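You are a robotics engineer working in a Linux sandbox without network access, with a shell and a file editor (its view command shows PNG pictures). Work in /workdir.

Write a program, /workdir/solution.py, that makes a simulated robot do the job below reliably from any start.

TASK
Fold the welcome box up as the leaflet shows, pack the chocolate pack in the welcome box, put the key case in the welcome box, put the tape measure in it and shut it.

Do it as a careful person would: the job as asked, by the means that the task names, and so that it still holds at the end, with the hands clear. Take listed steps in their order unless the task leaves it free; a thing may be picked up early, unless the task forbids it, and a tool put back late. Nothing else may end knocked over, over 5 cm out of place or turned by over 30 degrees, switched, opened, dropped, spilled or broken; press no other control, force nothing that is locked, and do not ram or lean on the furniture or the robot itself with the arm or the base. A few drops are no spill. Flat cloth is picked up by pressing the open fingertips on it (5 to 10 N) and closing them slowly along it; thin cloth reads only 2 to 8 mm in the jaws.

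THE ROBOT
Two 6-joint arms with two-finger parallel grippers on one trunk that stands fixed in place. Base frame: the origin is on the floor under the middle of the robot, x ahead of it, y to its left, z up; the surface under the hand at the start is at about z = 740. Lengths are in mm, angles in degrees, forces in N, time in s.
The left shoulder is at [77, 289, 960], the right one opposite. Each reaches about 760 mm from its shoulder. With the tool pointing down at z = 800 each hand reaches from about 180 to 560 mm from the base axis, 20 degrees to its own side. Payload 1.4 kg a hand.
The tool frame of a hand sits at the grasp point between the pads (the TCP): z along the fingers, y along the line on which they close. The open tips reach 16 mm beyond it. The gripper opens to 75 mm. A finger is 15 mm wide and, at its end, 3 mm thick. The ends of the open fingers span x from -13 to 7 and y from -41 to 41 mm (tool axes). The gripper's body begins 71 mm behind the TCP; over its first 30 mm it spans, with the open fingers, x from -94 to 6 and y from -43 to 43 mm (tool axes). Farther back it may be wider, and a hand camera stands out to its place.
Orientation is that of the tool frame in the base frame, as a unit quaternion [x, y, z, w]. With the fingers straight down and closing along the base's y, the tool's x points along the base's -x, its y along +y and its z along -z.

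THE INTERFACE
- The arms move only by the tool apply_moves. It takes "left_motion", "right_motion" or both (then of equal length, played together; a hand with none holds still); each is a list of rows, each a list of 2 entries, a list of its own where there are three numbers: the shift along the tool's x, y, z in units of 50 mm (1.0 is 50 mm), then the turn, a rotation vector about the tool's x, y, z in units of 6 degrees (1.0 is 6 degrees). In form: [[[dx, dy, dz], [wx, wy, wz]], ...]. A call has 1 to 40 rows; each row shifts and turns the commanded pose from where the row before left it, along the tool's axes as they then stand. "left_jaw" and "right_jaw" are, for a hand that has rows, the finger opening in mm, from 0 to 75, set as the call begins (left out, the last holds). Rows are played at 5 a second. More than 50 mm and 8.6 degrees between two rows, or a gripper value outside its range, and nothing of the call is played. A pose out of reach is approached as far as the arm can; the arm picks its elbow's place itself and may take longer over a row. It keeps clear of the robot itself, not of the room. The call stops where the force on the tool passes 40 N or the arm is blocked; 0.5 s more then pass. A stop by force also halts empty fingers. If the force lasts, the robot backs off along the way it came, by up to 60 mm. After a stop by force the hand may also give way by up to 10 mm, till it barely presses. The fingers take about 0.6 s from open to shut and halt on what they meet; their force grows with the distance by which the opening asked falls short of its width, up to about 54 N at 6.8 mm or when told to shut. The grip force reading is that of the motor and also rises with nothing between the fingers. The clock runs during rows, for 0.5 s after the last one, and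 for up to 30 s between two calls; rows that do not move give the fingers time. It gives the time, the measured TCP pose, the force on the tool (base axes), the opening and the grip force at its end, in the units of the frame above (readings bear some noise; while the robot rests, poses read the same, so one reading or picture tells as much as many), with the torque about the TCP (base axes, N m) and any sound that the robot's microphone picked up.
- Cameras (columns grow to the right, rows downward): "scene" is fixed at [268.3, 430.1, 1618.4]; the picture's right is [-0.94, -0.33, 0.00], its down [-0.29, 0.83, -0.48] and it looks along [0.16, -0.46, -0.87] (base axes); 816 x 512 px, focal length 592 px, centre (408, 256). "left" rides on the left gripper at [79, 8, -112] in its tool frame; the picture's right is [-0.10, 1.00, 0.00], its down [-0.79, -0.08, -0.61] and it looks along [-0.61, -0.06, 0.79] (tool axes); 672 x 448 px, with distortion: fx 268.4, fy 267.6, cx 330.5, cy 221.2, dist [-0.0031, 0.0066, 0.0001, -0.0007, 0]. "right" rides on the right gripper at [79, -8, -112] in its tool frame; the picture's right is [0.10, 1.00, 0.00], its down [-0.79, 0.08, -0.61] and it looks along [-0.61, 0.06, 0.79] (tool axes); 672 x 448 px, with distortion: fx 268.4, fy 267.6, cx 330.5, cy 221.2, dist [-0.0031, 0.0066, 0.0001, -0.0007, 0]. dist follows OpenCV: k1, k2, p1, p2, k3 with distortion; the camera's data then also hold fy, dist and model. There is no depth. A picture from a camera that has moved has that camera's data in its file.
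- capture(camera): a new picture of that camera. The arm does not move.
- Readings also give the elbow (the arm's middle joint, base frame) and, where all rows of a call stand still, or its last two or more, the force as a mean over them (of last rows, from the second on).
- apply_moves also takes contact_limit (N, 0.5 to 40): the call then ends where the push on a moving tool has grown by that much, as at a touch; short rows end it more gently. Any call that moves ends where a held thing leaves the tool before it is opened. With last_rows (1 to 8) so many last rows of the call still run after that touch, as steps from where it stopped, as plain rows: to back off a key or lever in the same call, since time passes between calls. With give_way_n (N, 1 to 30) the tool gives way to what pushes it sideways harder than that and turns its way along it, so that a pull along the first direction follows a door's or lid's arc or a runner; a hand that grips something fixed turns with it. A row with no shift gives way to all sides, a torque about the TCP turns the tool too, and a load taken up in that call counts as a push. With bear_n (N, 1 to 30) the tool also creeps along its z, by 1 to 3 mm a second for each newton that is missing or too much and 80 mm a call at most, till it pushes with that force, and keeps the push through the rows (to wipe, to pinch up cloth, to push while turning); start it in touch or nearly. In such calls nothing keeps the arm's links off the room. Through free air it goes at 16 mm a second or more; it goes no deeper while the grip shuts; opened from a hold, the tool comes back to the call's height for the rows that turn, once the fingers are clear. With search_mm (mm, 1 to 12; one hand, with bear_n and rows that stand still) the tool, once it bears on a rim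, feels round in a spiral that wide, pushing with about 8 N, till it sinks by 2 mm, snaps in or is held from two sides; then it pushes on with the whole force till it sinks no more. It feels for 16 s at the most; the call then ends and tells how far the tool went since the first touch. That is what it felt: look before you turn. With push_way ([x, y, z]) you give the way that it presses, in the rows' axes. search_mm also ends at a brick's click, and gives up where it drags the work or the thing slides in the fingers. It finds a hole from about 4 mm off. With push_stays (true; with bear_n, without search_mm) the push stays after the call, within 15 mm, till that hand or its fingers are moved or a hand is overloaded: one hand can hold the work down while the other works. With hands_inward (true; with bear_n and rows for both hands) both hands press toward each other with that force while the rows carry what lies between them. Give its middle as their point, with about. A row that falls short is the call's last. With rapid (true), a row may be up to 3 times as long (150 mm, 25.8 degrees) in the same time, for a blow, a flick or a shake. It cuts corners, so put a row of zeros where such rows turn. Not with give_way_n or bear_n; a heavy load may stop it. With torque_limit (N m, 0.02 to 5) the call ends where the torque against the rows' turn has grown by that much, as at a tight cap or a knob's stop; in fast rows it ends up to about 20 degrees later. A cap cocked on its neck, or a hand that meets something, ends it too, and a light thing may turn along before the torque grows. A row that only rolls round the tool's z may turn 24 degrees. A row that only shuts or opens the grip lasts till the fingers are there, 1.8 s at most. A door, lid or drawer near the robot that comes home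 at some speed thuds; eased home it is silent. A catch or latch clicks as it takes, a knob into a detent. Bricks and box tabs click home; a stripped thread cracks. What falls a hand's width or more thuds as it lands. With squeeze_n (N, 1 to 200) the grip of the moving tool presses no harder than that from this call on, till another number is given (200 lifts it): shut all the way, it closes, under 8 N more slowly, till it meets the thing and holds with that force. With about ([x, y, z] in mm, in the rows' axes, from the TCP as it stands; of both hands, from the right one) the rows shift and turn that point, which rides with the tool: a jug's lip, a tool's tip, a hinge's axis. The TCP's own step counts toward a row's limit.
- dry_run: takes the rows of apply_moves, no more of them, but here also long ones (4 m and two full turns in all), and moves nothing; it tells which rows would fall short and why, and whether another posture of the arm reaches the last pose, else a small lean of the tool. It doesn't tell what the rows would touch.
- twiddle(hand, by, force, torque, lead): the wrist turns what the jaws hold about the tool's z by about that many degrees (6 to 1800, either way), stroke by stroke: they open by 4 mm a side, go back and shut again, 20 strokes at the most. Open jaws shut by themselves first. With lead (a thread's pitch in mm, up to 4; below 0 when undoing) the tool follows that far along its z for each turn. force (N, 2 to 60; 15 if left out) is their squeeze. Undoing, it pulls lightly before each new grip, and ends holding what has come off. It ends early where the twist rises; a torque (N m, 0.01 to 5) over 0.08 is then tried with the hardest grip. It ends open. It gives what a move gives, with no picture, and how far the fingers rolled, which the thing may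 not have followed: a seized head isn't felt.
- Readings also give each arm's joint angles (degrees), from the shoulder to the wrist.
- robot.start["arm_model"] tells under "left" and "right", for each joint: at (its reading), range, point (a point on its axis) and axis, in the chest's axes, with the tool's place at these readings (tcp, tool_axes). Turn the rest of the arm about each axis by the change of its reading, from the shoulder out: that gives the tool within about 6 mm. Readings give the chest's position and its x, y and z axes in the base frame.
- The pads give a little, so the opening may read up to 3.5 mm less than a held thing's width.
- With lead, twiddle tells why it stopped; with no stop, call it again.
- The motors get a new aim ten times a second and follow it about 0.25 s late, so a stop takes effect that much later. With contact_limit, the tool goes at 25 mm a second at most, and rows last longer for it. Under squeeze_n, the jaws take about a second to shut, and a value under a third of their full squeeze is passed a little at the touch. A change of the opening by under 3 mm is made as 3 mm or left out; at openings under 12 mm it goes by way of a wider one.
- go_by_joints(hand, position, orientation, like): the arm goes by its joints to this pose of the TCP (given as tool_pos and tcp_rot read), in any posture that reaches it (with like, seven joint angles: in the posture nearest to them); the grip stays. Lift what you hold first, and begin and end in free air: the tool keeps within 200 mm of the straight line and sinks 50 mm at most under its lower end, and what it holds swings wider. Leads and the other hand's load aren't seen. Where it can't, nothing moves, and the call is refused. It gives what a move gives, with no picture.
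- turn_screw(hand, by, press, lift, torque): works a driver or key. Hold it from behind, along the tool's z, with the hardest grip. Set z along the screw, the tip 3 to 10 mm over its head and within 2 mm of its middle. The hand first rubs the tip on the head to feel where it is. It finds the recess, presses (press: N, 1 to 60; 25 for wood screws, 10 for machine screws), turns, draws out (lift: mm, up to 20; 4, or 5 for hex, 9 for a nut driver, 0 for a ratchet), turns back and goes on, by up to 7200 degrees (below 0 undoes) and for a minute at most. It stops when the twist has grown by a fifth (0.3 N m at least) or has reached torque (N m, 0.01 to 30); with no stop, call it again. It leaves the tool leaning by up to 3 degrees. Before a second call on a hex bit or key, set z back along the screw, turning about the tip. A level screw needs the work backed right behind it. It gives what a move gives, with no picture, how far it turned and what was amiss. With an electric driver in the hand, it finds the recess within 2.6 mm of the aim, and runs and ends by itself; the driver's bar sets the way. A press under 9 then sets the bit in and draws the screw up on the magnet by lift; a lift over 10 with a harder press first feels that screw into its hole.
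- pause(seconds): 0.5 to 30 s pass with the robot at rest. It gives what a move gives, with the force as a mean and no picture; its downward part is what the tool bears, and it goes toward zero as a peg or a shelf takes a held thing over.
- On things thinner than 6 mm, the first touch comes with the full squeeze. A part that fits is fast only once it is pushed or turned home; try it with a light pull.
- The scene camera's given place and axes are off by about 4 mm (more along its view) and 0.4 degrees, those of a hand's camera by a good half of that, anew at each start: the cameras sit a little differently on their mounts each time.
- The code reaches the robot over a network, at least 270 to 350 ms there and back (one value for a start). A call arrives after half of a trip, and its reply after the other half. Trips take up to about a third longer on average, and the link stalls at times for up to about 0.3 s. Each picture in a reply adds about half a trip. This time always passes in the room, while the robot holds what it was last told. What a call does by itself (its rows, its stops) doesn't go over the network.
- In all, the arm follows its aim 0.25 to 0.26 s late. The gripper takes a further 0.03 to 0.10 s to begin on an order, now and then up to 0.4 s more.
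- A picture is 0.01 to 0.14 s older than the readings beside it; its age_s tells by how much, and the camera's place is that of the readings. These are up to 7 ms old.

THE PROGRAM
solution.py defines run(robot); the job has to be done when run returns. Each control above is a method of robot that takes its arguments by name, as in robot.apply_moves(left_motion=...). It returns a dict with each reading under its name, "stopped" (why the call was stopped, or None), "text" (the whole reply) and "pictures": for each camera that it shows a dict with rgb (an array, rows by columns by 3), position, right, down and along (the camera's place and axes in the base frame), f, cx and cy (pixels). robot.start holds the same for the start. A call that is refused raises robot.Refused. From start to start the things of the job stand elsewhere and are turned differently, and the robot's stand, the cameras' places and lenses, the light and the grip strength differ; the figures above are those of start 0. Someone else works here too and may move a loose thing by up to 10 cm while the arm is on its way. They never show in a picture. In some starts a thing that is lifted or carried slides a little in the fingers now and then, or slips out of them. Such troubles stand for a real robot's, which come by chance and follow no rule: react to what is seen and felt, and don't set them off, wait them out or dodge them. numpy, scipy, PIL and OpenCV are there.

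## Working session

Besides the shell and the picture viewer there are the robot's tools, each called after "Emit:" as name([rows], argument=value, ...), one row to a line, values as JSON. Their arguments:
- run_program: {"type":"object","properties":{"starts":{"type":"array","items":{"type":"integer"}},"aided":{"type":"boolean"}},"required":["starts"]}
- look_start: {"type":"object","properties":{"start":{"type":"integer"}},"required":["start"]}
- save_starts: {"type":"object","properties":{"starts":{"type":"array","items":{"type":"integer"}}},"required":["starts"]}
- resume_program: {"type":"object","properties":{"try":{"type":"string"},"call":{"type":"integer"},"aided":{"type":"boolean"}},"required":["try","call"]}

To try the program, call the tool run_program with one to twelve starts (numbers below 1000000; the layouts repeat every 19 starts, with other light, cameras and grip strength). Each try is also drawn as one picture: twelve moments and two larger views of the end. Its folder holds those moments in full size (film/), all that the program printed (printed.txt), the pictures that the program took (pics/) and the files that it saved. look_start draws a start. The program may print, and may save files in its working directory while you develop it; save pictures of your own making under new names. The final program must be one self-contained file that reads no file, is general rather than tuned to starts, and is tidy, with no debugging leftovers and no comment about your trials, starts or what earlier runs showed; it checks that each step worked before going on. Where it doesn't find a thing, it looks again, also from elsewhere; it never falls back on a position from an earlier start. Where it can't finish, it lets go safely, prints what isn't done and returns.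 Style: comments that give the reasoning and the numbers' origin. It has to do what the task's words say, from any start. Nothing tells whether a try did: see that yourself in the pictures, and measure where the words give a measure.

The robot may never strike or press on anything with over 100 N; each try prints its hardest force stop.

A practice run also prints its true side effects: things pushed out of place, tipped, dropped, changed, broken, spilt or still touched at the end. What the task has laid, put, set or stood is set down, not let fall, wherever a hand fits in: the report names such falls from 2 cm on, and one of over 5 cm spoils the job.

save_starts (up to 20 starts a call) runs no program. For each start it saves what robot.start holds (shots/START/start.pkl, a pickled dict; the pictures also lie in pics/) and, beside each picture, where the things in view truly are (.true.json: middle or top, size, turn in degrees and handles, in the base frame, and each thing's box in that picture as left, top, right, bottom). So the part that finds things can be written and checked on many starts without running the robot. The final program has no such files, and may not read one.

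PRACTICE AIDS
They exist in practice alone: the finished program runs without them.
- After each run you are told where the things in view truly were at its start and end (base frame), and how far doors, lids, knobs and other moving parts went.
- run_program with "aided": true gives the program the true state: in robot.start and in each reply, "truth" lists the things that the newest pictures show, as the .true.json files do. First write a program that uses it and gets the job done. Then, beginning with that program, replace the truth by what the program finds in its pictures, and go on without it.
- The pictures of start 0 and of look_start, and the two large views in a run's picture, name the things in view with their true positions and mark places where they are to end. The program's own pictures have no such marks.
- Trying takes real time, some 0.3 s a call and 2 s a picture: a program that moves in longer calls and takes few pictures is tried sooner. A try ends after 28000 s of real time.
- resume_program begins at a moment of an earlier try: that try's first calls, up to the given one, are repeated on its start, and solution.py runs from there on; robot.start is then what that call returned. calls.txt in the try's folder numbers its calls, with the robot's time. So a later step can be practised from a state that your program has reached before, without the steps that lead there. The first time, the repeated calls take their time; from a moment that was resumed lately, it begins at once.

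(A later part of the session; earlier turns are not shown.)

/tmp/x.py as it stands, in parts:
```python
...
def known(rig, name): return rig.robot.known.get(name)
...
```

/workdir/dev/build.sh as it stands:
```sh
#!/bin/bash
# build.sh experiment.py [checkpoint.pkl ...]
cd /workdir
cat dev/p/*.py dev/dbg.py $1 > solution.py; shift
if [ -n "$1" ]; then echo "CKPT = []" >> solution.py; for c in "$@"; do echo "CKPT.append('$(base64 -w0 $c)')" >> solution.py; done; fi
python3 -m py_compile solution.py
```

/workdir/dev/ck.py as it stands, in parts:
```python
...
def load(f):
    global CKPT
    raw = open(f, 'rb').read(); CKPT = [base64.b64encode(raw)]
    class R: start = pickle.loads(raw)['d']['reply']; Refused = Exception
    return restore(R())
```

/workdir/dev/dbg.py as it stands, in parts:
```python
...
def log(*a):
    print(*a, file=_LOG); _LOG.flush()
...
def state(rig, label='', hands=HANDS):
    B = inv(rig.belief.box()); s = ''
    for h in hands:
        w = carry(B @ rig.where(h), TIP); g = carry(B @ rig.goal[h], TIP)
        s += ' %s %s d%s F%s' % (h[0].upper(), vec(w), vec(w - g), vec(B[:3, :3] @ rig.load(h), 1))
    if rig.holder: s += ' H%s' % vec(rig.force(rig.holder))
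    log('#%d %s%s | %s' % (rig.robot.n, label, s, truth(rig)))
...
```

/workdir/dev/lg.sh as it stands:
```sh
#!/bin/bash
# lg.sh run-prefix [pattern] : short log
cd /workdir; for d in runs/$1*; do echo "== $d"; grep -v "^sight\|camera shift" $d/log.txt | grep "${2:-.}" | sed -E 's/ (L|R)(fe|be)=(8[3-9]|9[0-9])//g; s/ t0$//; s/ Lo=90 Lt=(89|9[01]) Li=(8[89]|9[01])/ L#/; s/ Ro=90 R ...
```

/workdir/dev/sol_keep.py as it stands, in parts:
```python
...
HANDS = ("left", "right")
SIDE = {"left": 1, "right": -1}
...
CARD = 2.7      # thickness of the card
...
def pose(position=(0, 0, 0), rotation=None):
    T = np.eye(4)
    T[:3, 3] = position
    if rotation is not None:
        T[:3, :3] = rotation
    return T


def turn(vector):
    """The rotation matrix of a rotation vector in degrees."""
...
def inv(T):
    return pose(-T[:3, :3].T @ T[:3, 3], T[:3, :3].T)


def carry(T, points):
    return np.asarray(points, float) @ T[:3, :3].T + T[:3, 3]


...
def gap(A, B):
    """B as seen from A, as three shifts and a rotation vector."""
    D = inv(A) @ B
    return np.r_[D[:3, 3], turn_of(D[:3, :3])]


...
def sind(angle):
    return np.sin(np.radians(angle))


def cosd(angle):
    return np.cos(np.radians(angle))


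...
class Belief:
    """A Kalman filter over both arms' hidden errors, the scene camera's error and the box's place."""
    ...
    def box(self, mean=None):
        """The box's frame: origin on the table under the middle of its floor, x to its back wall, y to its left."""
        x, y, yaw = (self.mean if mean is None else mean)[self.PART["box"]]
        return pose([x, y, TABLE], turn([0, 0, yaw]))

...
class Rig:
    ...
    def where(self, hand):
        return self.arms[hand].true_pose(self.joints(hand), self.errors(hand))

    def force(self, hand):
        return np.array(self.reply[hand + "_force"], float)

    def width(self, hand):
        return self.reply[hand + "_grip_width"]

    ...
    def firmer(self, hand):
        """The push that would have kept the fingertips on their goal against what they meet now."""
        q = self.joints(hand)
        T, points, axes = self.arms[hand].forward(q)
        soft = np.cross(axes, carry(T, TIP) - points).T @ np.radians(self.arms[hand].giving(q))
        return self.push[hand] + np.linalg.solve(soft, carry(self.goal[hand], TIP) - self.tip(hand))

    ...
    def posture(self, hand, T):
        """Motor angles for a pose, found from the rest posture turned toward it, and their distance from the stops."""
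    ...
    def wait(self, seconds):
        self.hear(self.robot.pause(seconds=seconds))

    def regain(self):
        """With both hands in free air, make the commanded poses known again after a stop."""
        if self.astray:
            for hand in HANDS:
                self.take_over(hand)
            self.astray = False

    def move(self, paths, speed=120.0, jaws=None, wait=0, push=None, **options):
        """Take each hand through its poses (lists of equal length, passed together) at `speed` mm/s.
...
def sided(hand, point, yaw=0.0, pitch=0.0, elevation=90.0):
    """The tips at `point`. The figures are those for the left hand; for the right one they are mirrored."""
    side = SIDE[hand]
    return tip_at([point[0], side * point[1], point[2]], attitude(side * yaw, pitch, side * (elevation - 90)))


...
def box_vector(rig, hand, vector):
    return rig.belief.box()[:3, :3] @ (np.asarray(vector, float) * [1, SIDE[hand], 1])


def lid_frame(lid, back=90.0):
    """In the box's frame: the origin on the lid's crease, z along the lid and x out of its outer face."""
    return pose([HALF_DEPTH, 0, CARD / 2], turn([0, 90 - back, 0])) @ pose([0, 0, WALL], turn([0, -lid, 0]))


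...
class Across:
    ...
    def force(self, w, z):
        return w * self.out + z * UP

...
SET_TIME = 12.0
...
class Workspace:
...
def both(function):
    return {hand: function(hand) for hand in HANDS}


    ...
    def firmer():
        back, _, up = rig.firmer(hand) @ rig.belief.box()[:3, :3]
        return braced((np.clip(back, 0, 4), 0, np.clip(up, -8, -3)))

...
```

Emit:
resume_program(try="107_start2022", call=402, aided=true)

```text
start 2022: the program ran to its end; ended at 890 s after 3 calls; force stops 0; side effects: welcome box flap is still touched; welcome box right dust is still touched; welcome box left dust is still touched; picture: runs/111_start2022/film.png
truly, at the start (base frame, mm): welcome box middle [350.0, -25.0, 741.0], turned -85.0 degrees; chocolate pack middle [347.0, -386.0, 748.0], turned 97.0 degrees; welcome box inside top [354.0, -24.0, 743.0], turned -85.0 degrees; key case middle [245.0, 184.0, 748.0], turned 92.0 degrees; tape measure middle [275.0, 328.0, 748.0], turned 81.0 degrees; welcome box right outer wall middle [363.0, -162.0, 741.0], turned to -0.0 degrees (shut 90.0, open 0.0); welcome box right wall top middle [366.0, -200.0, 741.0], turned to 0.0 degrees (shut 90.0, open 0.0); welcome box left wall top middle [333.0, 150.0, 741.0], turned to 0.0 degrees (shut 90.0, open 0.0); welcome box left inner wall middle [329.0, 187.0, 741.0], turned to 0.0 degrees (shut 90.0, open 0.0); welcome box right inner wall middle [370.0, -237.0, 741.0], turned to 0.0 degrees (shut 90.0, open 0.0); welcome box left outer wall middle [337.0, 113.0, 741.0], turned to -0.0 degrees (shut 90.0, open 0.0); welcome box right front ear middle [270.0, -159.0, 741.0], turned to -0.0 degrees (shut 90.0, open 0.0); welcome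 box left back ear middle [429.0, 110.0, 741.0], turned to 0.0 degrees (shut 90.0, open 0.0); welcome box right back ear middle [453.0, -142.0, 741.0], turned to 0.0 degrees (shut 90.0, open 0.0); welcome box left front ear middle [246.0, 92.0, 741.0], turned to -0.0 degrees (shut 90.0, open 0.0); welcome box front wall middle [257.0, -34.0, 741.0], turned to 0.0 degrees (shut 90.0, open 0.0)
truly, at the end (base frame, mm): welcome box middle [422.0, 5.0, 741.0], turned -91.0 degrees; chocolate pack middle [422.0, 5.0, 751.0], turned -90.0 degrees; key case middle [422.0, 4.0, 767.0], turned 89.0 degrees; tape measure middle [424.0, 4.0, 783.0], turned -89.0 degrees; welcome box left lid wing middle [461.0, 84.0, 868.0], turned to 118.0 degrees (shut 90.0, open 0.0); welcome box right lid wing middle [457.0, -75.0, 868.0], turned to 118.0 degrees (shut 90.0, open 0.0); welcome box left wall top middle [424.0, 106.0, 810.0], turned to 90.6 degrees (shut 90.0, open 0.0); welcome box right wall top middle [420.0, -95.0, 810.0], turned to 91.3 degrees (shut 90.0, open 0.0); welcome box lid middle [481.0, 4.0, 868.0], turned to -0.6 degrees (shut 90.0, open 0.0); welcome box left inner wall middle [424.0, 102.0, 776.0], turned to 88.8 degrees (shut 90.0, open 0.0); welcome box left outer wall middle [424.0, 109.0, 776.0], turned to 89.6 degrees (shut 90.0, open 0.0); welcome box right inner wall middle [420.0, -91.0, 776.0], turned to 88.1 degrees (shut 90.0, open 0.0); welcome box right outer wall middle [419.0, -98.0, 776.0], turned to 89.6 degrees (shut 90.0, open 0.0); welcome box tuck flap middle [483.0, 4.0, 956.0], turned to -1.2 degrees (shut 90.0, open 0.0); welcome box left front ear middle [391.0, 106.0, 775.0], turned to 89.5 degrees (shut 90.0, open 0.0); welcome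 box right front ear middle [387.0, -94.0, 775.0], turned to 89.5 degrees (shut 90.0, open 0.0)
truly, parts that move: welcome box right outer wall turns from 90 (shut) to 0 (open) degrees: -0 at the start, -0 to 90.4 on the way, 89.6 at the end; welcome box right wall top turns from 90 (shut) to 0 (open) degrees: 0 at the start, 0 to 99.7 on the way, 91.3 at the end; welcome box left wall top turns from 90 (shut) to 0 (open) degrees: 0 at the start, 0 to 93 on the way, 90.6 at the end; welcome box left inner wall turns from 90 (shut) to 0 (open) degrees: 0 at the start, -5.9 to 109.5 on the way, 88.8 at the end; welcome box right inner wall turns from 90 (shut) to 0 (open) degrees: 0 at the start, -5.3 to 99.1 on the way, 88.1 at the end; welcome box left outer wall turns from 90 (shut) to 0 (open) degrees: -0 at the start, -0 to 90.4 on the way, 89.6 at the end; welcome box right front ear turns from 90 (shut) to 0 (open) degrees: -0 at the start, -12.7 to 151.2 on the way, 89.5 at the end; welcome box left back ear turns from 90 (shut) to 0 (open) degrees: 0 at the start, -22.3 to 145.3 on the way, 89.5 at the end
left_tool_pos [460.4, 87.7, 883.9]
left_tcp_rot [0.63, 0.609, -0.322, 0.359]
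left_grip_width 48.0
left_grip_force 0.3
left_force [0.0, 3.4, 0.2]
right_tool_pos [456.3, -79.4, 883.5]
right_tcp_rot [-0.608, 0.633, 0.32, 0.357]
right_grip_width 47.8
right_grip_force 0.2
right_force [0.3, -2.6, 1.4]
scene [('left lid wing', 118.1), ('right lid wing', 118.0), ('lid', -0.6)] [([422.0, 5.0, 741.0], -91.0)]
left [('left lid wing', 118.0), ('right lid wing', 118.0), ('lid', -0.6)] [([422.0, 5.0, 741.0], -91.0)]
right [('left lid wing', 118.0), ('right lid wing', 118.0), ('lid', -0.6), ('tuck flap', -1.2)] [([422.0, 5.0, 741.0], -91.0)]
```

```bash
cd /workdir && cp dev/sol_keep.py solution.py
```

```text
(no output)
```

```bash
cd /workdir && grep -n "FINGER_OUTLINE = " -B3 -A8 dev/p/*.py | cut -c1-190; grep -n "finger\|Finger\|FINGER" dev/p/47_fit.py dev/p/40_vision.py dev/p/10_geom.py | cut -c1-190; cat dev/reach.py | head -30; ls runs/107_start2022/film; nproc; uptime
```

```text
dev/p/40_vision.py-6-CAMERA_MOUNT = {"left": small([79.3, 7.9, -112.7, -28.43, -31.38, 91.74]),
dev/p/40_vision.py-7-                "right": small([79.6, -7.7, -111.9, -30.55, -27.76, 81.08])}
dev/p/40_vision.py-8-# Straight stretches of an open finger's outline (tool frame), measured in its own camera's picture.
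dev/p/40_vision.py:9:FINGER_OUTLINE = [((5.2, 40.5, 15.8), (5.2, 45.4, -10.6)), ((5.2, 45.2, -10.6), (5.2, 60.6, -47.2)),
dev/p/40_vision.py-10-                  ((-9.2, 37.5, 11.8), (-32.1, 37.5, -22.2)), ((5.2, 38.0, 15.1), (5.2, 40.0, 15.1))]
dev/p/40_vision.py-11-# The bare table in a camera without a colour cast (red, green, blue). All limits on colours below are meant for this balance.
dev/p/40_vision.py-12-TABLE_COLOUR = np.array([165.0, 150, 125])
dev/p/40_vision.py-13-
dev/p/40_vision.py-14-
dev/p/40_vision.py-15-class Picture:
dev/p/40_vision.py-16-    """A picture with its lens. Points go in and out in the camera's frame (x right, y down, z along)."""
dev/p/40_vision.py-17-
dev/p/47_fit.py:54:            # The camera's own open fingers and the plate that bears them.
dev/p/47_fit.py:55:            fingers = [[(x, side * y, z) for z, x0, y1 in ((16, -8, 41), (-11, -27, 46), (-47, -54, 61), (-66, -68, 63))
dev/p/47_fit.py:57:            for part in fingers + [[(x, y, z) for x in (-96, 7) for y in (-66, 66) for z in (-101, -62)]]:
dev/p/40_vision.py:8:# Straight stretches of an open finger's outline (tool frame), measured in its own camera's picture.
dev/p/40_vision.py:9:FINGER_OUTLINE = [((5.2, 40.5, 15.8), (5.2, 45.4, -10.6)), ((5.2, 45.2, -10.6), (5.2, 60.6, -47.2)),
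dev/p/10_geom.py:13:TIP = np.array([-0.5, 0.0, 15.5])   # the middle of the shut fingertips' end, in the tool frame
dev/p/10_geom.py:14:PALM = np.array([6.0, 0.0, -71.0])  # the edge of the gripper's body between the fingers, on the camera's side
dev/p/10_geom.py:93:    """A hand that faces `yaw`, its fingers swung from straight down by `pitch` to its front and `roll` to its left."""
import sys; sys.path.insert(0,'/workdir/dev')
from ck import *
import ck, glob, copy
from multiprocessing import Pool
G=ck.__dict__
G['log']=G['state']=G['probe']=lambda *a,**k:None
Rig._play=lambda *a,**k:None; Rig.wait=lambda *a:None; Rig.settle=lambda *a,**k:None
Rig.width=lambda s,h:2.2; Rig.where=lambda s,h:s.goal[h]; Rig.firmer=lambda s,h:s.push[h]
G['flap_is_inside']=lambda *a:True
STEPS={'folding the left ears in':lambda r:fold_ears(r,'left'),'folding the right ears in':lambda r:fold_ears(r,'right'),
 'setting the walls upright':lambda r:square_walls(r,'right'),'rolling the left side wall':lambda r:fold_side(r,'left'),'rolling the right side wall':lambda r:fold_side(r,'right'),
 'bending the lid back':open_lid,'folding the wings in':swing_wings,'squaring the wings':clamp_wings,'folding the tuck flap':crease_tuck,'shutting the lid':shut_lid,
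 'folding the back wall up':fold_back,'folding the front wall up':fold_front}
def cks(run):
    L=[l[3:].strip() for l in open(run+'/log.txt') if l.startswith('>>')]
    d={}
    for w,f in zip(L,sorted(glob.glob(run+'/ck_*.pkl'))): d.setdefault(w,f)
    return d
def ok(f,what,place):
    rig=load(f); rig.belief.mean[Belief.PART['box']]=place
    for h in HANDS:
        rig.goal[h]=lookout(rig,h); rig.wanted[h]=rig.posture(h,rig.goal[h])[0]
    try: STEPS[what](rig); return True
    except Snag as e: return False
def limit(a):
    f,what,base,axis,sign,top=a
    e=np.eye(3)[axis]*sign
    if not ok(f,what,base): return -1
    lo,hi=0,top
    if ok(f,what,base+hi*e): return top
00_0s.png
01_31s.png
02_70s.png
03_110s.png
04_157s.png
05_233s.png
06_374s.png
07_521s.png
08_682s.png
09_807s.png
10_955s.png
11_1117s.png
2
 00:51:17 up 1 day,  5:20,  0 users,  load average: 0.00, 0.00, 0.00
```

```bash
cd /workdir && python3 -c "
import cv2,numpy as np,glob
a=cv2.imread('runs/111_start2022/film.png'); print(a.shape)
h,w=a.shape[:2]
cv2.imwrite('/tmp/v.png',a[int(h*0.55):])"
```

```text
(1000, 1280, 3)
```

View /tmp/v.png

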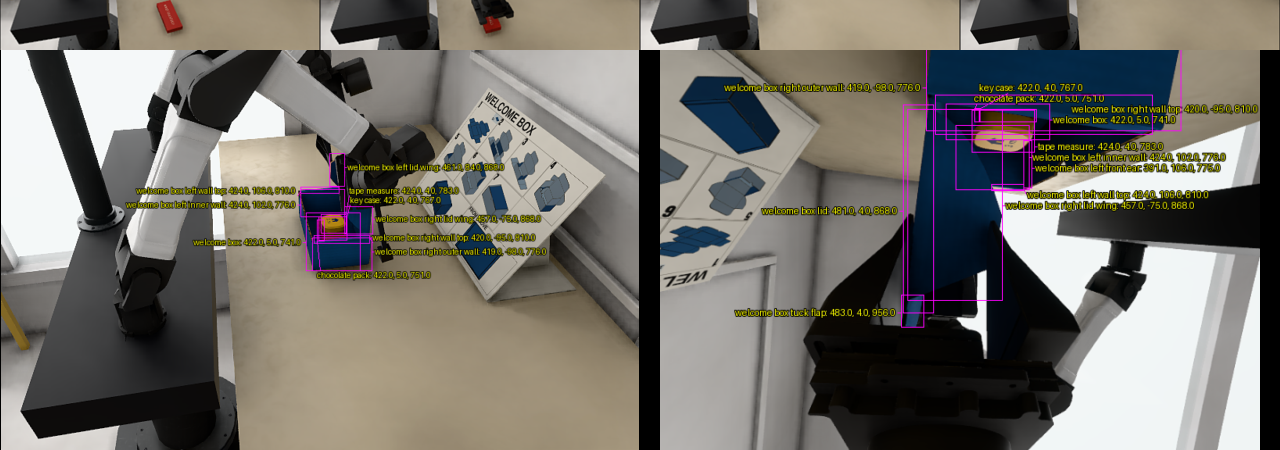

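```bash
cd /workdir && cat dev/ck.py | head -30; sed -n 30,60p dev/reach.py; cat > dev/t17.py <<'EOF'
import sys; sys.path.insert(0,'/workdir/dev')
from ck import *
rig=load('runs/104_start1026/ck_434.pkl')
print(rig.arms['left'].limits.T)
for x in (385,405,430,455):
  for pitch in (57,65,70,75,80):
    out=[]
    for hand in HANDS:
        least=99
        for yaw in (-6,6):
          for y in (-15,15):
            rig.belief.mean[Belief.PART['box']]=[x,y,yaw]
            for lid,wing,opening,drawn in ((-3,50,60,40),(5,50,60,40),(0,90,60,60),(8,90,56,60),(0,156,21,0),(10,156,21,0)):
                point = (opening / 2 - CARD / 2 - 46 * sind(wing), 92.5 + 46 * cosd(wing) + drawn, 64)
                q,room=rig.posture(hand,rig.belief.box() @ lid_frame(lid) @ sided(hand, point, -90, pitch))
                if room<least: least,qq=room,q
        out.append('%s %.0f %s'%(hand[0],least,np.round(qq).astype(int)))
    print(x,pitch,*out)
EOF
python3 dev/t17.py
```

```text
# usage: from ck import *; rig = load('runs/080_start7/ck_500.pkl')
import os, pickle, base64
_here = os.getcwd(); os.chdir('/tmp')
import glob
exec(''.join(open(f).read() for f in sorted(glob.glob('/workdir/dev/p/*.py')) + ['/workdir/dev/dbg.py', '/workdir/dev/stub.py']), globals())
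os.chdir(_here)
def load(f):
    global CKPT
    raw = open(f, 'rb').read(); CKPT = [base64.b64encode(raw)]
    class R: start = pickle.loads(raw)['d']['reply']; Refused = Exception
    return restore(R())
    if ok(f,what,base+hi*e): return top
    for _ in range(4):
        m=(lo+hi)/2
        if ok(f,what,base+m*e): lo=m
        else: hi=m
    return lo
if __name__=='__main__':
    runs=['/workdir/runs/'+r for r in sys.argv[1].split(',')]
    whats=[w for w in STEPS if len(sys.argv)<3 or re.search(sys.argv[2],w)]
    with Pool(os.cpu_count()) as p:
        for what in whats:
            jobs=[]
            for run in runs:
                f=cks(run).get(what)
                if not f: continue
                base=np.array([400.,0,0]) if 'wall up' not in what else np.array([400.,0,load(f).room.turned[2]])
                jobs+=[(f,what,base,ax,s,top) for ax,top in ((0,64),(1,64),(2,16)) for s in (1,-1)]
            r=np.array(p.map(limit,jobs)).reshape(-1,6)
            print('%-28s'%what,'+x -x +y -y +yaw -yaw min',r.min(0).round(),'max',r.max(0).round(),flush=True)
[[-148.  -88.   36.  -88.    2. -118.]
 [ 173.  118.  175.   88.  178.  118.]]
385 57 l 15 [   1   31   95   53   35 -103] r 15 [  -1   35   90   59   32 -103]
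385 65 l 6 [  -1   36   92   60   28 -112] r 6 [  -3   40   87   66   25 -112]
385 70 l -2 [  -3   40   89   67   23 -120] r -2 [  -4   44   84   73   20 -120]
385 75 l -12 [  -4   46   85   77   20 -130] r -13 [  -6   50   80   84   17 -131]
385 80 l -27 [  -5   52   80   91   17 -145] r -28 [  -7   56   74   99   14 -146]
405 57 l 15 [   1   36   88   55   35 -103] r 12 [   0   48   68   76   33 -103]
405 65 l 6 [  -1   40   85   62   27 -112] r 6 [  -3   44   80   69   25 -112]
405 70 l -1 [  -2   44   82   69   23 -119] r -2 [  -4   48   76   77   20 -120]
405 75 l -12 [  -4   50   77   80   20 -130] r -12 [  -5   54   71   87   17 -130]
405 80 l -26 [  -5   56   71   94   17 -144] r -27 [  -6   61   65  103   14 -145]
430 57 l 15 [   2   50   63   73   36 -102] r 6 [   0   55   55   82   33 -103]
430 65 l 7 [  -1   46   76   66   27 -111] r -0 [  -2   60   52   88   25 -110]
430 70 l -1 [  -2   50   72   73   23 -119] r -7 [  -4   63   48   95   21 -117]
430 75 l -11 [  -3   55   67   84   19 -129] r -17 [  -5   69   42  105   17 -126]
430 80 l -25 [  -4   62   59   99   16 -143] r -33 [  -6   78   31  121   14 -139]
455 57 l 8 [   2   58   48   80   36 -102] r -3 [   0   65   36   91   33 -103]
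455 65 l 1 [   0   63   44   87   28 -109] r -11 [  -2   71   30   99   25 -110]
455 70 l -6 [  -2   67   39   94   24 -116] r -21 [  -3   79   18  109   21 -116]
455 75 l -17 [  -3   74   30  105   20 -124] r -99 [  -4   79   23  114   17 -125]
455 80 l -99 [  -3   77   31  114   17 -136] r -99 [  -5   95   -7  135   13 -133]
```

```bash
cd /workdir && cat > dev/e41.py <<'EOF'
TILT = 0
def job(rig):
    rig.reply = rig.robot.start; rig.astray = True
    for h in HANDS: rig.belief.mean[Belief.PART[h]] = 0
    b = known(rig, 'welcome box') 
    rig.belief.mean[Belief.PART['box']] = [422, 5, -1]
    rig.regain()
    lid = 3
    def nominal(hand, wing, opening, lid=lid, radius=46.0, drawn=0.0, tilt=0):
        point = (opening / 2 - CARD / 2 - radius * sind(wing), 92.5 + radius * cosd(wing) + drawn, 64)
        return rig.belief.box() @ lid_frame(lid) @ pose(point * np.array([1, SIDE[hand], 1]), turn([0, tilt, 0])) @ sided(hand, (0, 0, 0), -90, 57)
    off = both(lambda h: inv(nominal(h, 120, 48)) @ rig.where(h))
    log(both(lambda h: gap(nominal(h, 120, 48), rig.where(h))))
    def clamp(h, *a, **k): return nominal(h, *a, tilt=TILT, **k) @ off[h]
    def inward(hand, newtons): return box_vector(rig, hand, (0, -newtons, 0))
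    for wing, opening in ((120, 48), (134, 39), (146, 30), (156, 21)):
        rig.move(both(lambda h: clamp(h, wing, opening)), 60, jaws=dict.fromkeys(HANDS, opening), wait=1,
                 push=both(lambda h: inward(h, np.clip(rig.firmer(h) @ inward(h, 1), 1, 6))))
        state(rig, str(wing))
    rig.move(both(lambda h: clamp(h, 156, 21, 10)), 100)
    state(rig, 'clamped')
EOF
cat dev/stub.py dev/e41.py > /tmp/x.py; dev/build.sh /tmp/x.py runs/104_start1026/ck_434.pkl
```

```text
(no output)
```

Emit:
resume_program(try="107_start2022", call=402, aided=true)

```text
start 2022: the program ran to its end; ended at 897 s after 7 calls; force stops 0; side effects: welcome box lid is still touched; welcome box right dust is still touched; welcome box left dust is still touched; welcome box flap is still touched; picture: runs/112_start2022/film.png
truly, at the start (base frame, mm): welcome box middle [350.0, -25.0, 741.0], turned -85.0 degrees; chocolate pack middle [347.0, -386.0, 748.0], turned 97.0 degrees; welcome box inside top [354.0, -24.0, 743.0], turned -85.0 degrees; key case middle [245.0, 184.0, 748.0], turned 92.0 degrees; tape measure middle [275.0, 328.0, 748.0], turned 81.0 degrees; welcome box right outer wall middle [363.0, -162.0, 741.0], turned to -0.0 degrees (shut 90.0, open 0.0); welcome box right wall top middle [366.0, -200.0, 741.0], turned to 0.0 degrees (shut 90.0, open 0.0); welcome box left wall top middle [333.0, 150.0, 741.0], turned to 0.0 degrees (shut 90.0, open 0.0); welcome box left inner wall middle [329.0, 187.0, 741.0], turned to 0.0 degrees (shut 90.0, open 0.0); welcome box right inner wall middle [370.0, -237.0, 741.0], turned to 0.0 degrees (shut 90.0, open 0.0); welcome box left outer wall middle [337.0, 113.0, 741.0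], turned to -0.0 degrees (shut 90.0, open 0.0); welcome box right front ear middle [270.0, -159.0, 741.0], turned to -0.0 degrees (shut 90.0, open 0.0); welcome box left back ear middle [429.0, 110.0, 741.0], turned to 0.0 degrees (shut 90.0, open 0.0); welcome box right back ear middle [453.0, -142.0, 741.0], turned to 0.0 degrees (shut 90.0, open 0.0); welcome box left front ear middle [246.0, 92.0, 741.0], turned to -0.0 degrees (shut 90.0, open 0.0); welcome box front wall middle [257.0, -34.0, 741.0], turned to 0.0 degrees (shut 90.0, open 0.0)
truly, at the end (base frame, mm): welcome box middle [421.0, 6.0, 741.0], turned -91.0 degrees; chocolate pack middle [421.0, 5.0, 751.0], turned -90.0 degrees; key case middle [421.0, 4.0, 767.0], turned 89.0 degrees; tape measure middle [424.0, 4.0, 783.0], turned -89.0 degrees; welcome box left lid wing middle [463.0, 73.0, 866.0], turned to 156.4 degrees (shut 90.0, open 0.0); welcome box right lid wing middle [460.0, -63.0, 866.0], turned to 157.0 degrees (shut 90.0, open 0.0); welcome box lid middle [472.0, 5.0, 867.0], turned to 7.6 degrees (shut 90.0, open 0.0); welcome box left wall top middle [423.0, 106.0, 810.0], turned to 90.6 degrees (shut 90.0, open 0.0); welcome box right wall top middle [419.0, -95.0, 810.0], turned to 91.3 degrees (shut 90.0, open 0.0); welcome box tuck flap middle [459.0, 5.0, 955.0], turned to -0.2 degrees (shut 90.0, open 0.0); welcome box left inner wall middle [423.0, 102.0, 776.0], turned to 88.9 degrees (shut 90.0, open 0.0); welcome box right inner wall middle [419.0, -91.0, 776.0], turned to 88.1 degrees (shut 90.0, open 0.0); welcome box left outer wall middle [423.0, 109.0, 776.0], turned to 89.6 degrees (shut 90.0, open 0.0); welcome box right outer wall middle [419.0, -98.0,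 776.0], turned to 89.6 degrees (shut 90.0, open 0.0); welcome box back wall middle [480.0, 5.0, 776.0], turned to 90.5 degrees (shut 90.0, open 0.0); welcome box left front ear middle [390.0, 106.0, 775.0], turned to 89.5 degrees (shut 90.0, open 0.0)
truly, parts that move: welcome box right outer wall turns from 90 (shut) to 0 (open) degrees: -0 at the start, -0 to 89.6 on the way, 89.6 at the end; welcome box right wall top turns from 90 (shut) to 0 (open) degrees: 0 at the start, 0 to 91.3 on the way, 91.3 at the end; welcome box left wall top turns from 90 (shut) to 0 (open) degrees: 0 at the start, 0 to 90.6 on the way, 90.6 at the end; welcome box left inner wall turns from 90 (shut) to 0 (open) degrees: 0 at the start, 0 to 88.9 on the way, 88.9 at the end; welcome box right inner wall turns from 90 (shut) to 0 (open) degrees: 0 at the start, 0 to 88.1 on the way, 88.1 at the end; welcome box left outer wall turns from 90 (shut) to 0 (open) degrees: -0 at the start, -0 to 89.6 on the way, 89.6 at the end; welcome box right front ear turns from 90 (shut) to 0 (open) degrees: -0 at the start, -0 to 89.5 on the way, 89.5 at the end; welcome box left back ear turns from 90 (shut) to 0 (open) degrees: 0 at the start, 0 to 0 on the way, 0 at the end
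```

```bash
cd /workdir; dev/lg.sh 112 . 220
```

```text
== runs/112_start2022
{'left': array([-1.1, -1.5, -2.9, -1. , -0.4, -0.4]), 'right': array([-1. ,  2.1, -2.8,  1.2, -0.3,  2.4])}
#437 120 L (37,70,135) d(0,-1,-0) F(-0.1,-0.4,0.7) R (36,-71,135) d(-1,0,0) F(0.0,0.7,0.5) | tuck=-1 L# Lw=118 R# Rw=118 box 422,5 y-1
#438 134 L (40,62,136) d(1,-1,1) F(-0.6,-0.5,0.2) R (40,-63,136) d(0,-1,0) F(0.5,1.8,-0.2) | tuck=-1 L# Lw=132 R# Rw=130 box 422,6 y-1
#439 146 L (44,57,137) d(1,1,1) F(-0.2,-1.2,-0.1) R (42,-57,136) d(0,0,1) F(0.4,1.9,0.1) | B=90 lid=1 tuck=-1 L# Lw=144 R# Rw=144 box 422,5 y-1
#440 156 L (46,53,137) d(1,0,1) F(-0.5,-1.1,0.1) R (45,-51,136) d(0,1,1) F(0.1,1.5,0.5) | B=90 lid=1 tuck=-1 L# Lw=156 R# Rw=157 box 421,6 y-1
#441 clamped L (39,52,136) d(2,-1,2) F(0.0,-1.6,-1.0) R (38,-50,136) d(1,2,3) F(0.1,1.7,-0.5) | B=90 lid=8 L# Lw=156 R# Rw=157 box 421,6 y-1
end B=90 lid=8 L# Lw=156 R# Rw=157 box 421,6 y-1 t0 t 896.9
```

```bash
cd /workdir && python3 - <<'EOF'
s=open('dev/e41.py').read()
s=s.replace("def nominal(hand, wing, opening, lid=lid, radius=46.0, drawn=0.0, tilt=0):","def nominal(hand, wing, opening, lid=lid, radius=46.0, drawn=0.0, tilt=0, along=64):").replace("+ drawn, 64)","+ drawn, along)")
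i=s.index("    def clamp(h")
s=s[:i]+'''    def inward(hand, newtons): return box_vector(rig, hand, (0, -newtons, 0))
    for tilt, along in ((-2, 61), (-5, 61), (5, 61), (8, 61), (-4, 70), (5, 70)):
        def clamp(h, *a, **k): return nominal(h, *a, tilt=tilt, along=along, **k) @ off[h]
        log('tilt', tilt, along)
        try:
            rig.move(both(lambda h: clamp(h, 105, 60)), 60, jaws=dict.fromkeys(HANDS, 60), wait=1, push=both(lambda h: inward(h, 1.5)))
            for wing, opening in ((120, 48), (134, 39), (146, 30), (156, 21)):
                rig.move(both(lambda h: clamp(h, wing, opening)), 60, jaws=dict.fromkeys(HANDS, opening), wait=1,
                         push=both(lambda h: inward(h, np.clip(rig.firmer(h) @ inward(h, 1), 1, 6))))
                if wing > 130: state(rig, str(wing))
        except Snag as e: log('SNAG', e)
        rig.move(both(lambda h: clamp(h, 125, 48)), jaws=dict.fromkeys(HANDS, 48), push=dict.fromkeys(HANDS, np.zeros(3)), wait=1)
'''
open('dev/e41.py','w').write(s)
EOF
cat dev/stub.py dev/e41.py > /tmp/x.py; dev/build.sh /tmp/x.py runs/104_start1026/ck_434.pkl
```

```text
(no output)
```

Emit:
resume_program(try="107_start2022", call=402, aided=true)

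```text
start 2022: the program ran to its end; ended at 939 s after 38 calls; force stops 0; side effects: welcome box lid is still touched; welcome box right dust is still touched; welcome box left dust is still touched; picture: runs/113_start2022/film.png
truly, at the start (base frame, mm): welcome box middle [350.0, -25.0, 741.0], turned -85.0 degrees; chocolate pack middle [347.0, -386.0, 748.0], turned 97.0 degrees; welcome box inside top [354.0, -24.0, 743.0], turned -85.0 degrees; key case middle [245.0, 184.0, 748.0], turned 92.0 degrees; tape measure middle [275.0, 328.0, 748.0], turned 81.0 degrees; welcome box right outer wall middle [363.0, -162.0, 741.0], turned to -0.0 degrees (shut 90.0, open 0.0); welcome box right wall top middle [366.0, -200.0, 741.0], turned to 0.0 degrees (shut 90.0, open 0.0); welcome box left wall top middle [333.0, 150.0, 741.0], turned to 0.0 degrees (shut 90.0, open 0.0); welcome box left inner wall middle [329.0, 187.0, 741.0], turned to 0.0 degrees (shut 90.0, open 0.0); welcome box right inner wall middle [370.0, -237.0, 741.0], turned to 0.0 degrees (shut 90.0, open 0.0); welcome box left outer wall middle [337.0, 113.0, 741.0], turned to -0.0 degrees (shut 90.0, open 0.0); welcome box right front ear middle [270.0, -159.0, 741.0], turned to -0.0 degrees (shut 90.0, open 0.0); welcome box left back ear middle [429.0, 110.0, 741.0], turned to 0.0 degrees (shut 90.0, open 0.0); welcome box right back ear middle [453.0, -142.0, 741.0], turned to 0.0 degrees (shut 90.0, open 0.0); welcome box left front ear middle [246.0, 92.0, 741.0], turned to -0.0 degrees (shut 90.0, open 0.0); welcome box front wall middle [257.0, -34.0, 741.0], turned to 0.0 degrees (shut 90.0, open 0.0)
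truly, at the end (base frame, mm): welcome box middle [424.0, 3.0, 741.0], turned -98.0 degrees; chocolate pack middle [425.0, 2.0, 751.0], turned -96.0 degrees; key case middle [425.0, 1.0, 767.0], turned 83.0 degrees; tape measure middle [427.0, 0.0, 783.0], turned -95.0 degrees; welcome box left lid wing middle [470.0, 89.0, 868.0], turned to 90.3 degrees (shut 90.0, open 0.0); welcome box right lid wing middle [451.0, -77.0, 868.0], turned to 128.9 degrees (shut 90.0, open 0.0); welcome box left wall top middle [439.0, 102.0, 810.0], turned to 90.5 degrees (shut 90.0, open 0.0); welcome box lid middle [482.0, -5.0, 868.0], turned to 0.8 degrees (shut 90.0, open 0.0); welcome box right wall top middle [409.0, -96.0, 810.0], turned to 91.3 degrees (shut 90.0, open 0.0); welcome box tuck flap middle [480.0, -5.0, 956.0], turned to 0.0 degrees (shut 90.0, open 0.0); welcome box left inner wall middle [438.0, 98.0, 776.0], turned to 88.9 degrees (shut 90.0, open 0.0); welcome box left outer wall middle [439.0, 106.0, 776.0], turned to 89.6 degrees (shut 90.0, open 0.0); welcome box right inner wall middle [410.0, -92.0, 776.0], turned to 88.1 degrees (shut 90.0, open 0.0); welcome box right outer wall middle [409.0, -99.0, 776.0], turned to 89.6 degrees (shut 90.0, open 0.0); welcome box left front ear middle [406.0, 107.0, 775.0], turned to 89.5 degrees (shut 90.0, open 0.0); welcome box back wall middle [482.0, -5.0, 776.0], turned to 90.0 degrees (shut 90.0, open 0.0)
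truly, parts that move: welcome box right outer wall turns from 90 (shut) to 0 (open) degrees: -0 at the start, -0 to 89.6 on the way, 89.6 at the end; welcome box right wall top turns from 90 (shut) to 0 (open) degrees: 0 at the start, 0 to 91.3 on the way, 91.3 at the end; welcome box left wall top turns from 90 (shut) to 0 (open) degrees: 0 at the start, 0 to 90.6 on the way, 90.5 at the end; welcome box left inner wall turns from 90 (shut) to 0 (open) degrees: 0 at the start, 0 to 88.9 on the way, 88.9 at the end; welcome box right inner wall turns from 90 (shut) to 0 (open) degrees: 0 at the start, 0 to 88.1 on the way, 88.1 at the end; welcome box left outer wall turns from 90 (shut) to 0 (open) degrees: -0 at the start, -0 to 89.6 on the way, 89.6 at the end; welcome box right front ear turns from 90 (shut) to 0 (open) degrees: -0 at the start, -0 to 89.5 on the way, 89.5 at the end; welcome box left back ear turns from 90 (shut) to 0 (open) degrees: 0 at the start, 0 to 0 on the way, 0 at the end
```

```bash
cd /workdir; dev/lg.sh 113 . 200 | sed 's/ [LR]#//g'
```

```text
== runs/113_start2022
{'left': array([-1.1, -1.5, -2.9, -1. , -0.4, -0.4]), 'right': array([-1. ,  2.1, -2.8,  1.2, -0.3,  2.4])}
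tilt -2 61
#439 134 L (40,62,132) d(0,0,-1) F(-0.3,-0.8,0.1) R (38,-62,132) d(-1,0,0) F(0.4,1.4,0.1) | lid=2 tuck=-1 Lw=131 Rw=132 box 423,5 y-1
#440 146 L (43,57,133) d(1,1,-0) F(-0.3,-1.2,-0.1) R (42,-56,132) d(0,0,0) F(0.1,1.3,-0.0) | B=90 lid=2 Lw=144 Rw=145 box 422,5 y-1
#441 156 L (47,54,133) d(2,2,0) F(-0.4,-1.9,-0.6) R (46,-53,133) d(1,-1,1) F(0.4,2.0,-0.2) | B=90 lid=2 Lw=156 Rw=156 box 423,5 y-1
tilt -5 61
#445 134 L (39,59,134) d(-1,-3,2) F(0.5,-0.5,0.2) R (39,-60,133) d(-1,3,1) F(-0.2,0.1,1.2) | lid=3 Lw=135 Rw=135 box 423,5 y-1
#446 146 L (42,54,134) d(0,-2,2) F(-0.1,-0.5,0.1) R (42,-55,133) d(0,1,1) F(-0.1,0.8,-0.2) | B=90 lid=4 tuck=1 Lw=146 Rw=146 box 423,6 y-1
#447 156 L (45,53,134) d(0,0,2) F(0.2,-1.8,-1.4) R (44,-53,133) d(-1,0,1) F(-0.3,0.9,-0.4) | B=90 lid=5 tuck=1 Lw=157 Rw=158 box 423,6 y-2
tilt 5 61
#451 134 L (45,63,136) d(4,0,3) F(-0.7,-1.5,-1.5) R (39,-62,133) d(0,0,0) F(0.2,1.2,-0.4) | B=90 lid=-2 tuck=1 Lw=111 Rw=136 box 425,6 y-8
#452 146 L (47,62,136) d(4,5,3) F(0.3,-4.4,-3.5) R (41,-61,133) d(-2,-5,0) F(0.6,3.4,-2.4) | B=90 lid=-2 Lw=113 Rw=143 box 425,6 y-9
#453 156 L (50,60,136) d(4,8,3) F(0.6,-7.7,-4.5) R (44,-59,134) d(-1,-7,2) F(0.8,6.7,-3.6) | B=90 lid=-3 tuck=-3 Lw=115 Rw=154 box 425,7 y-10
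tilt 8 61
#457 134 L (46,65,137) d(5,3,4) F(-0.2,-3.2,-2.4) R (37,-64,132) d(-2,-2,-0) F(0.5,2.0,-1.0) | B=90 lid=-1 Lw=93 Rw=140 box 422,5 y-11
#458 146 L (48,65,138) d(5,8,5) F(0.4,-6.7,-4.1) R (41,-62,134) d(-1,-6,1) F(0.8,5.2,-3.2) | B=89 lid=-2 Lw=93 Rw=144 box 425,4 y-10
#459 156 L (52,62,138) d(6,10,5) F(0.6,-11.0,-4.8) R (47,-59,137) d(2,-7,5) F(0.6,8.5,-4.4) | B=89 lid=-2 tuck=-2 Lw=95 Rw=154 box 426,3,744 y-10 t1
tilt -4 70
#463 134 L (39,64,140) d(0,2,-2) F(0.2,-1.8,-0.1) R (36,-62,140) d(-3,0,-2) F(0.0,0.7,0.2) | lid=7 tuck=1 Lw=93 Rw=148 box 428,4,745 y-11 t2
#464 146 L (43,64,136) d(1,8,-6) F(0.6,-4.5,-1.7) R (39,-61,137) d(-2,-5,-5) F(1.3,3.5,-1.5) | B=90 lid=7 tuck=1 Lw=94 Rw=150 box 431,3,743 y-10 t1
#465 156 L (47,63,134) d(2,10,-7) F(1.0,-7.4,-2.5) R (43,-59,138) d(-1,-7,-3) F(1.5,6.0,-3.1) | B=90 lid=6 tuck=-1 Lw=95 Rw=156 box 434,2 y-10
tilt 5 70
#469 134 L (41,65,136) d(1,2,-5) F(-0.9,-0.9,2.4) R (36,-62,141) d(-3,0,-0) F(0.3,0.9,0.1) | B=90 Lw=94 Rw=147 box 419,3 y-11
#470 146 L (44,64,136) d(2,8,-5) F(-0.5,-2.9,0.7) R (40,-59,141) d(-2,-3,-0) F(0.7,2.5,-1.0) | B=90 lid=-1 tuck=1 Lw=93 Rw=150 box 423,2 y-10
#471 156 L (48,63,137) d(3,10,-5) F(-0.1,-6.1,-1.1) R (44,-58,143) d(-1,-5,1) F(1.0,5.4,-2.6) | B=90 lid=-1 Lw=95 Rw=157 box 425,2,743 y-10 t1
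end B=90 lid=1 Lw=90 Rw=129 box 424,3 y-8 t0 t 938.9
```

```bash
cd /workdir && python3 - <<'EOF'
s=open('dev/e41.py').read()
i=s.index("    off = both(")
s=s[:i].replace("[422, 5, -1]","[426, 7, -2]")+'''    def inward(hand, newtons): return box_vector(rig, hand, (0, -newtons, 0))
    state(rig, 'start')
    def tip(h): return carry(inv(rig.belief.box() @ lid_frame(7)), rig.tip(h)) * [1, SIDE[h], 1]
    log(both(tip))
    reach = both(lambda h: 92.5 - tip(h)[1])
    for wing in (150, 156):
        op = both(lambda h: CARD + reach[h] * sind(wing) / -cosd(wing))
        log(op)
        rig.move(both(lambda h: nominal(h, wing, op[h], 10, reach[h] / -cosd(wing))), 60, jaws=op, wait=1, push=both(lambda h: inward(h, 2)))
        state(rig, str(wing)); log(rig.width('left'), rig.width('right'), rig.force('left'), rig.force('right'))
    rig.wait(SET_TIME)
    rig.move(both(lambda h: nominal(h, 125, 48, 8)), jaws=dict.fromkeys(HANDS, 48), push=dict.fromkeys(HANDS, np.zeros(3)), wait=1)
    rig.move(both(lambda h: [nominal(h, 90, 56, 8), nominal(h, 90, 56, 8, drawn=60)]), 80, jaws=dict.fromkeys(HANDS, 56))
    state(rig, 'out')
'''
open('dev/e42.py','w').write(s)
EOF
cat dev/stub.py dev/e42.py > /tmp/x.py; dev/build.sh /tmp/x.py runs/104_start1026/ck_434.pkl
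```

```text
(no output)
```

Emit:
resume_program(try="107_start2022", call=406, aided=true)

```text
start 2022: the program ran to its end; ended at 915 s after 7 calls; force stops 0; side effects: welcome box lid is still touched; welcome box left dust is still touched; picture: runs/114_start2022/film.png
truly, at the start (base frame, mm): welcome box middle [350.0, -25.0, 741.0], turned -85.0 degrees; chocolate pack middle [347.0, -386.0, 748.0], turned 97.0 degrees; welcome box inside top [354.0, -24.0, 743.0], turned -85.0 degrees; key case middle [245.0, 184.0, 748.0], turned 92.0 degrees; tape measure middle [275.0, 328.0, 748.0], turned 81.0 degrees; welcome box right outer wall middle [363.0, -162.0, 741.0], turned to -0.0 degrees (shut 90.0, open 0.0); welcome box right wall top middle [366.0, -200.0, 741.0], turned to 0.0 degrees (shut 90.0, open 0.0); welcome box left wall top middle [333.0, 150.0, 741.0], turned to 0.0 degrees (shut 90.0, open 0.0); welcome box left inner wall middle [329.0, 187.0, 741.0], turned to 0.0 degrees (shut 90.0, open 0.0); welcome box right inner wall middle [370.0, -237.0, 741.0], turned to 0.0 degrees (shut 90.0, open 0.0); welcome box left outer wall middle [337.0, 113.0, 741.0], turned to -0.0 degrees (shut 90.0, open 0.0); welcome box right front ear middle [270.0, -159.0, 741.0], turned to -0.0 degrees (shut 90.0, open 0.0); welcome box left back ear middle [429.0, 110.0, 741.0], turned to 0.0 degrees (shut 90.0, open 0.0); welcome box right back ear middle [453.0, -142.0, 741.0], turned to 0.0 degrees (shut 90.0, open 0.0); welcome box left front ear middle [246.0, 92.0, 741.0], turned to -0.0 degrees (shut 90.0, open 0.0); welcome box front wall middle [257.0, -34.0, 741.0], turned to 0.0 degrees (shut 90.0, open 0.0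)
truly, at the end (base frame, mm): welcome box middle [431.0, 88.0, 742.0], turned -89.0 degrees; chocolate pack middle [430.0, 81.0, 751.0], turned -84.0 degrees; key case middle [432.0, 78.0, 767.0], turned 98.0 degrees; tape measure middle [439.0, 75.0, 783.0], turned -78.0 degrees; welcome box left lid wing middle [460.0, 169.0, 866.0], turned to 117.7 degrees (shut 90.0, open 0.0); welcome box lid middle [484.0, 89.0, 868.0], turned to 3.5 degrees (shut 90.0, open 0.0); welcome box left wall top middle [430.0, 188.0, 811.0], turned to 90.1 degrees (shut 90.0, open 0.0); welcome box left inner wall middle [430.0, 184.0, 777.0], turned to 89.3 degrees (shut 90.0, open 0.0); welcome box left outer wall middle [430.0, 192.0, 776.0], turned to 89.6 degrees (shut 90.0, open 0.0); welcome box tuck flap middle [477.0, 89.0, 956.0], turned to 0.4 degrees (shut 90.0, open 0.0); welcome box left front ear middle [397.0, 188.0, 775.0], turned to 89.5 degrees (shut 90.0, open 0.0); welcome box back wall middle [489.0, 89.0, 776.0], turned to 91.0 degrees (shut 90.0, open 0.0); welcome box front wall middle [372.0, 87.0, 776.0], turned to 89.5 degrees (shut 90.0, open 0.0); welcome box right lid wing middle [460.0, -2.0, 866.0], turned to 93.0 degrees (shut 90.0, open 0.0); welcome box right wall top middle [432.0, -12.0, 810.0], turned to 91.0 degrees (shut 90.0, open 0.0); welcome box right outer wall middle [432.0, -15.0, 776.0], turned to 89.6 degrees (shut 90.0, open 0.0)
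truly, parts that move: welcome box right outer wall turns from 90 (shut) to 0 (open) degrees: -0 at the start, -0 to 89.6 on the way, 89.6 at the end; welcome box right wall top turns from 90 (shut) to 0 (open) degrees: 0 at the start, 0 to 91.3 on the way, 91 at the end; welcome box left wall top turns from 90 (shut) to 0 (open) degrees: 0 at the start, 0 to 90.5 on the way, 90.1 at the end; welcome box left inner wall turns from 90 (shut) to 0 (open) degrees: 0 at the start, 0 to 89.3 on the way, 89.3 at the end; welcome box right inner wall turns from 90 (shut) to 0 (open) degrees: 0 at the start, 0 to 88.2 on the way, 88.2 at the end; welcome box left outer wall turns from 90 (shut) to 0 (open) degrees: -0 at the start, -0 to 89.6 on the way, 89.6 at the end; welcome box right front ear turns from 90 (shut) to 0 (open) degrees: -0 at the start, -0 to 89.5 on the way, 89.5 at the end; welcome box left back ear turns from 90 (shut) to 0 (open) degrees: 0 at the start, 0 to 89.5 on the way, 89.5 at the end
```

```bash
cd /workdir; dev/lg.sh 114 . 200 | sed 's/ [LR]#//g'
```

```text
== runs/114_start2022
#436 start L (45,80,136) d(0,0,0) F(0.2,-0.3,-0.3) R (37,-61,136) d(0,0,0) F(0.0,0.0,0.0) | lid=6 tuck=-2 Lw=147 Rw=144 box 426,19 y-5
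{'left': array([-5.6, 79.8, 67.3]), 'right': array([-14.1,  60.8,  68.2])}
{'left': np.float64(10.023242450039678), 'right': np.float64(21.005803437118825)}
#437 150 L (46,78,136) d(2,-2,4) F(-0.4,-1.2,0.5) R (38,-63,135) d(-1,-2,4) F(1.6,4.4,-2.5) | lid=6 tuck=-2 Lw=162 Rw=144 box 426,16 y-3
10.5 19.5 [0.1 5.7 0.3] [-2.  -5.6  1.5]
{'left': np.float64(8.34738215642183), 'right': np.float64(16.81667965317605)}
#438 156 L (45,71,136) d(-1,-9,3) F(-0.9,1.8,3.3) R (40,-60,134) d(-1,0,2) F(0.9,3.2,-2.0) | lid=8 tuck=-2 Lw=169 Rw=155 box 426,12 y-2
8.0 15.5 [0.1 2.5 1. ] [-1.  -0.1 -2. ]
#441 out L (26,138,128) d(-5,-14,-3) F(-0.5,6.4,5.8) R (31,-150,131) d(0,2,1) F(-0.2,-1.3,1.3) | F=90 B=91 lid=4 Lw=118 Rt=91 Rw=93 box 431,88 y1
end F=90 B=91 lid=4 Lw=118 Rt=91 Rw=93 box 431,88 y1 t0 t 915.2
```

```bash
cd /workdir && ls runs/114_start2022/film runs/114_start2022/pics | tail -8; python3 -c "
import cv2,numpy as np,glob
a=cv2.imread(sorted(glob.glob('runs/114_start2022/film/*'))[-1]); print(a.shape)
b=cv2.imread(sorted(glob.glob('runs/113_start2022/film/*'))[-1])
l=cv2.imread('runs/110_start2022/p_left.png'); r=cv2.imread('runs/110_start2022/p_right.png')
g=lambda x:(255*(x/255.)**0.5).astype(np.uint8)
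c=lambda x:cv2.resize(g(x),(600,480),interpolation=cv2.INTER_CUBIC)
h,w=a.shape[:2]
crop=lambda a:a[int(h*.25):int(h*.65),int(w*.33):int(w*.65)]
cv2.imwrite('/tmp/v.png',np.vstack([np.hstack([c(crop(a)),c(crop(b))]),np.hstack([c(l[170:330,230:430]),c(r[170:330,230:430])])]))"
```

```text
04_892s.png
05_892s.png
06_915s.png
07_915s.png
08_915s.png
09_915s.png
10_915s.png
11_915s.png
(400, 640, 3)ls: cannot access 'runs/114_start2022/pics': No such file or directory
```

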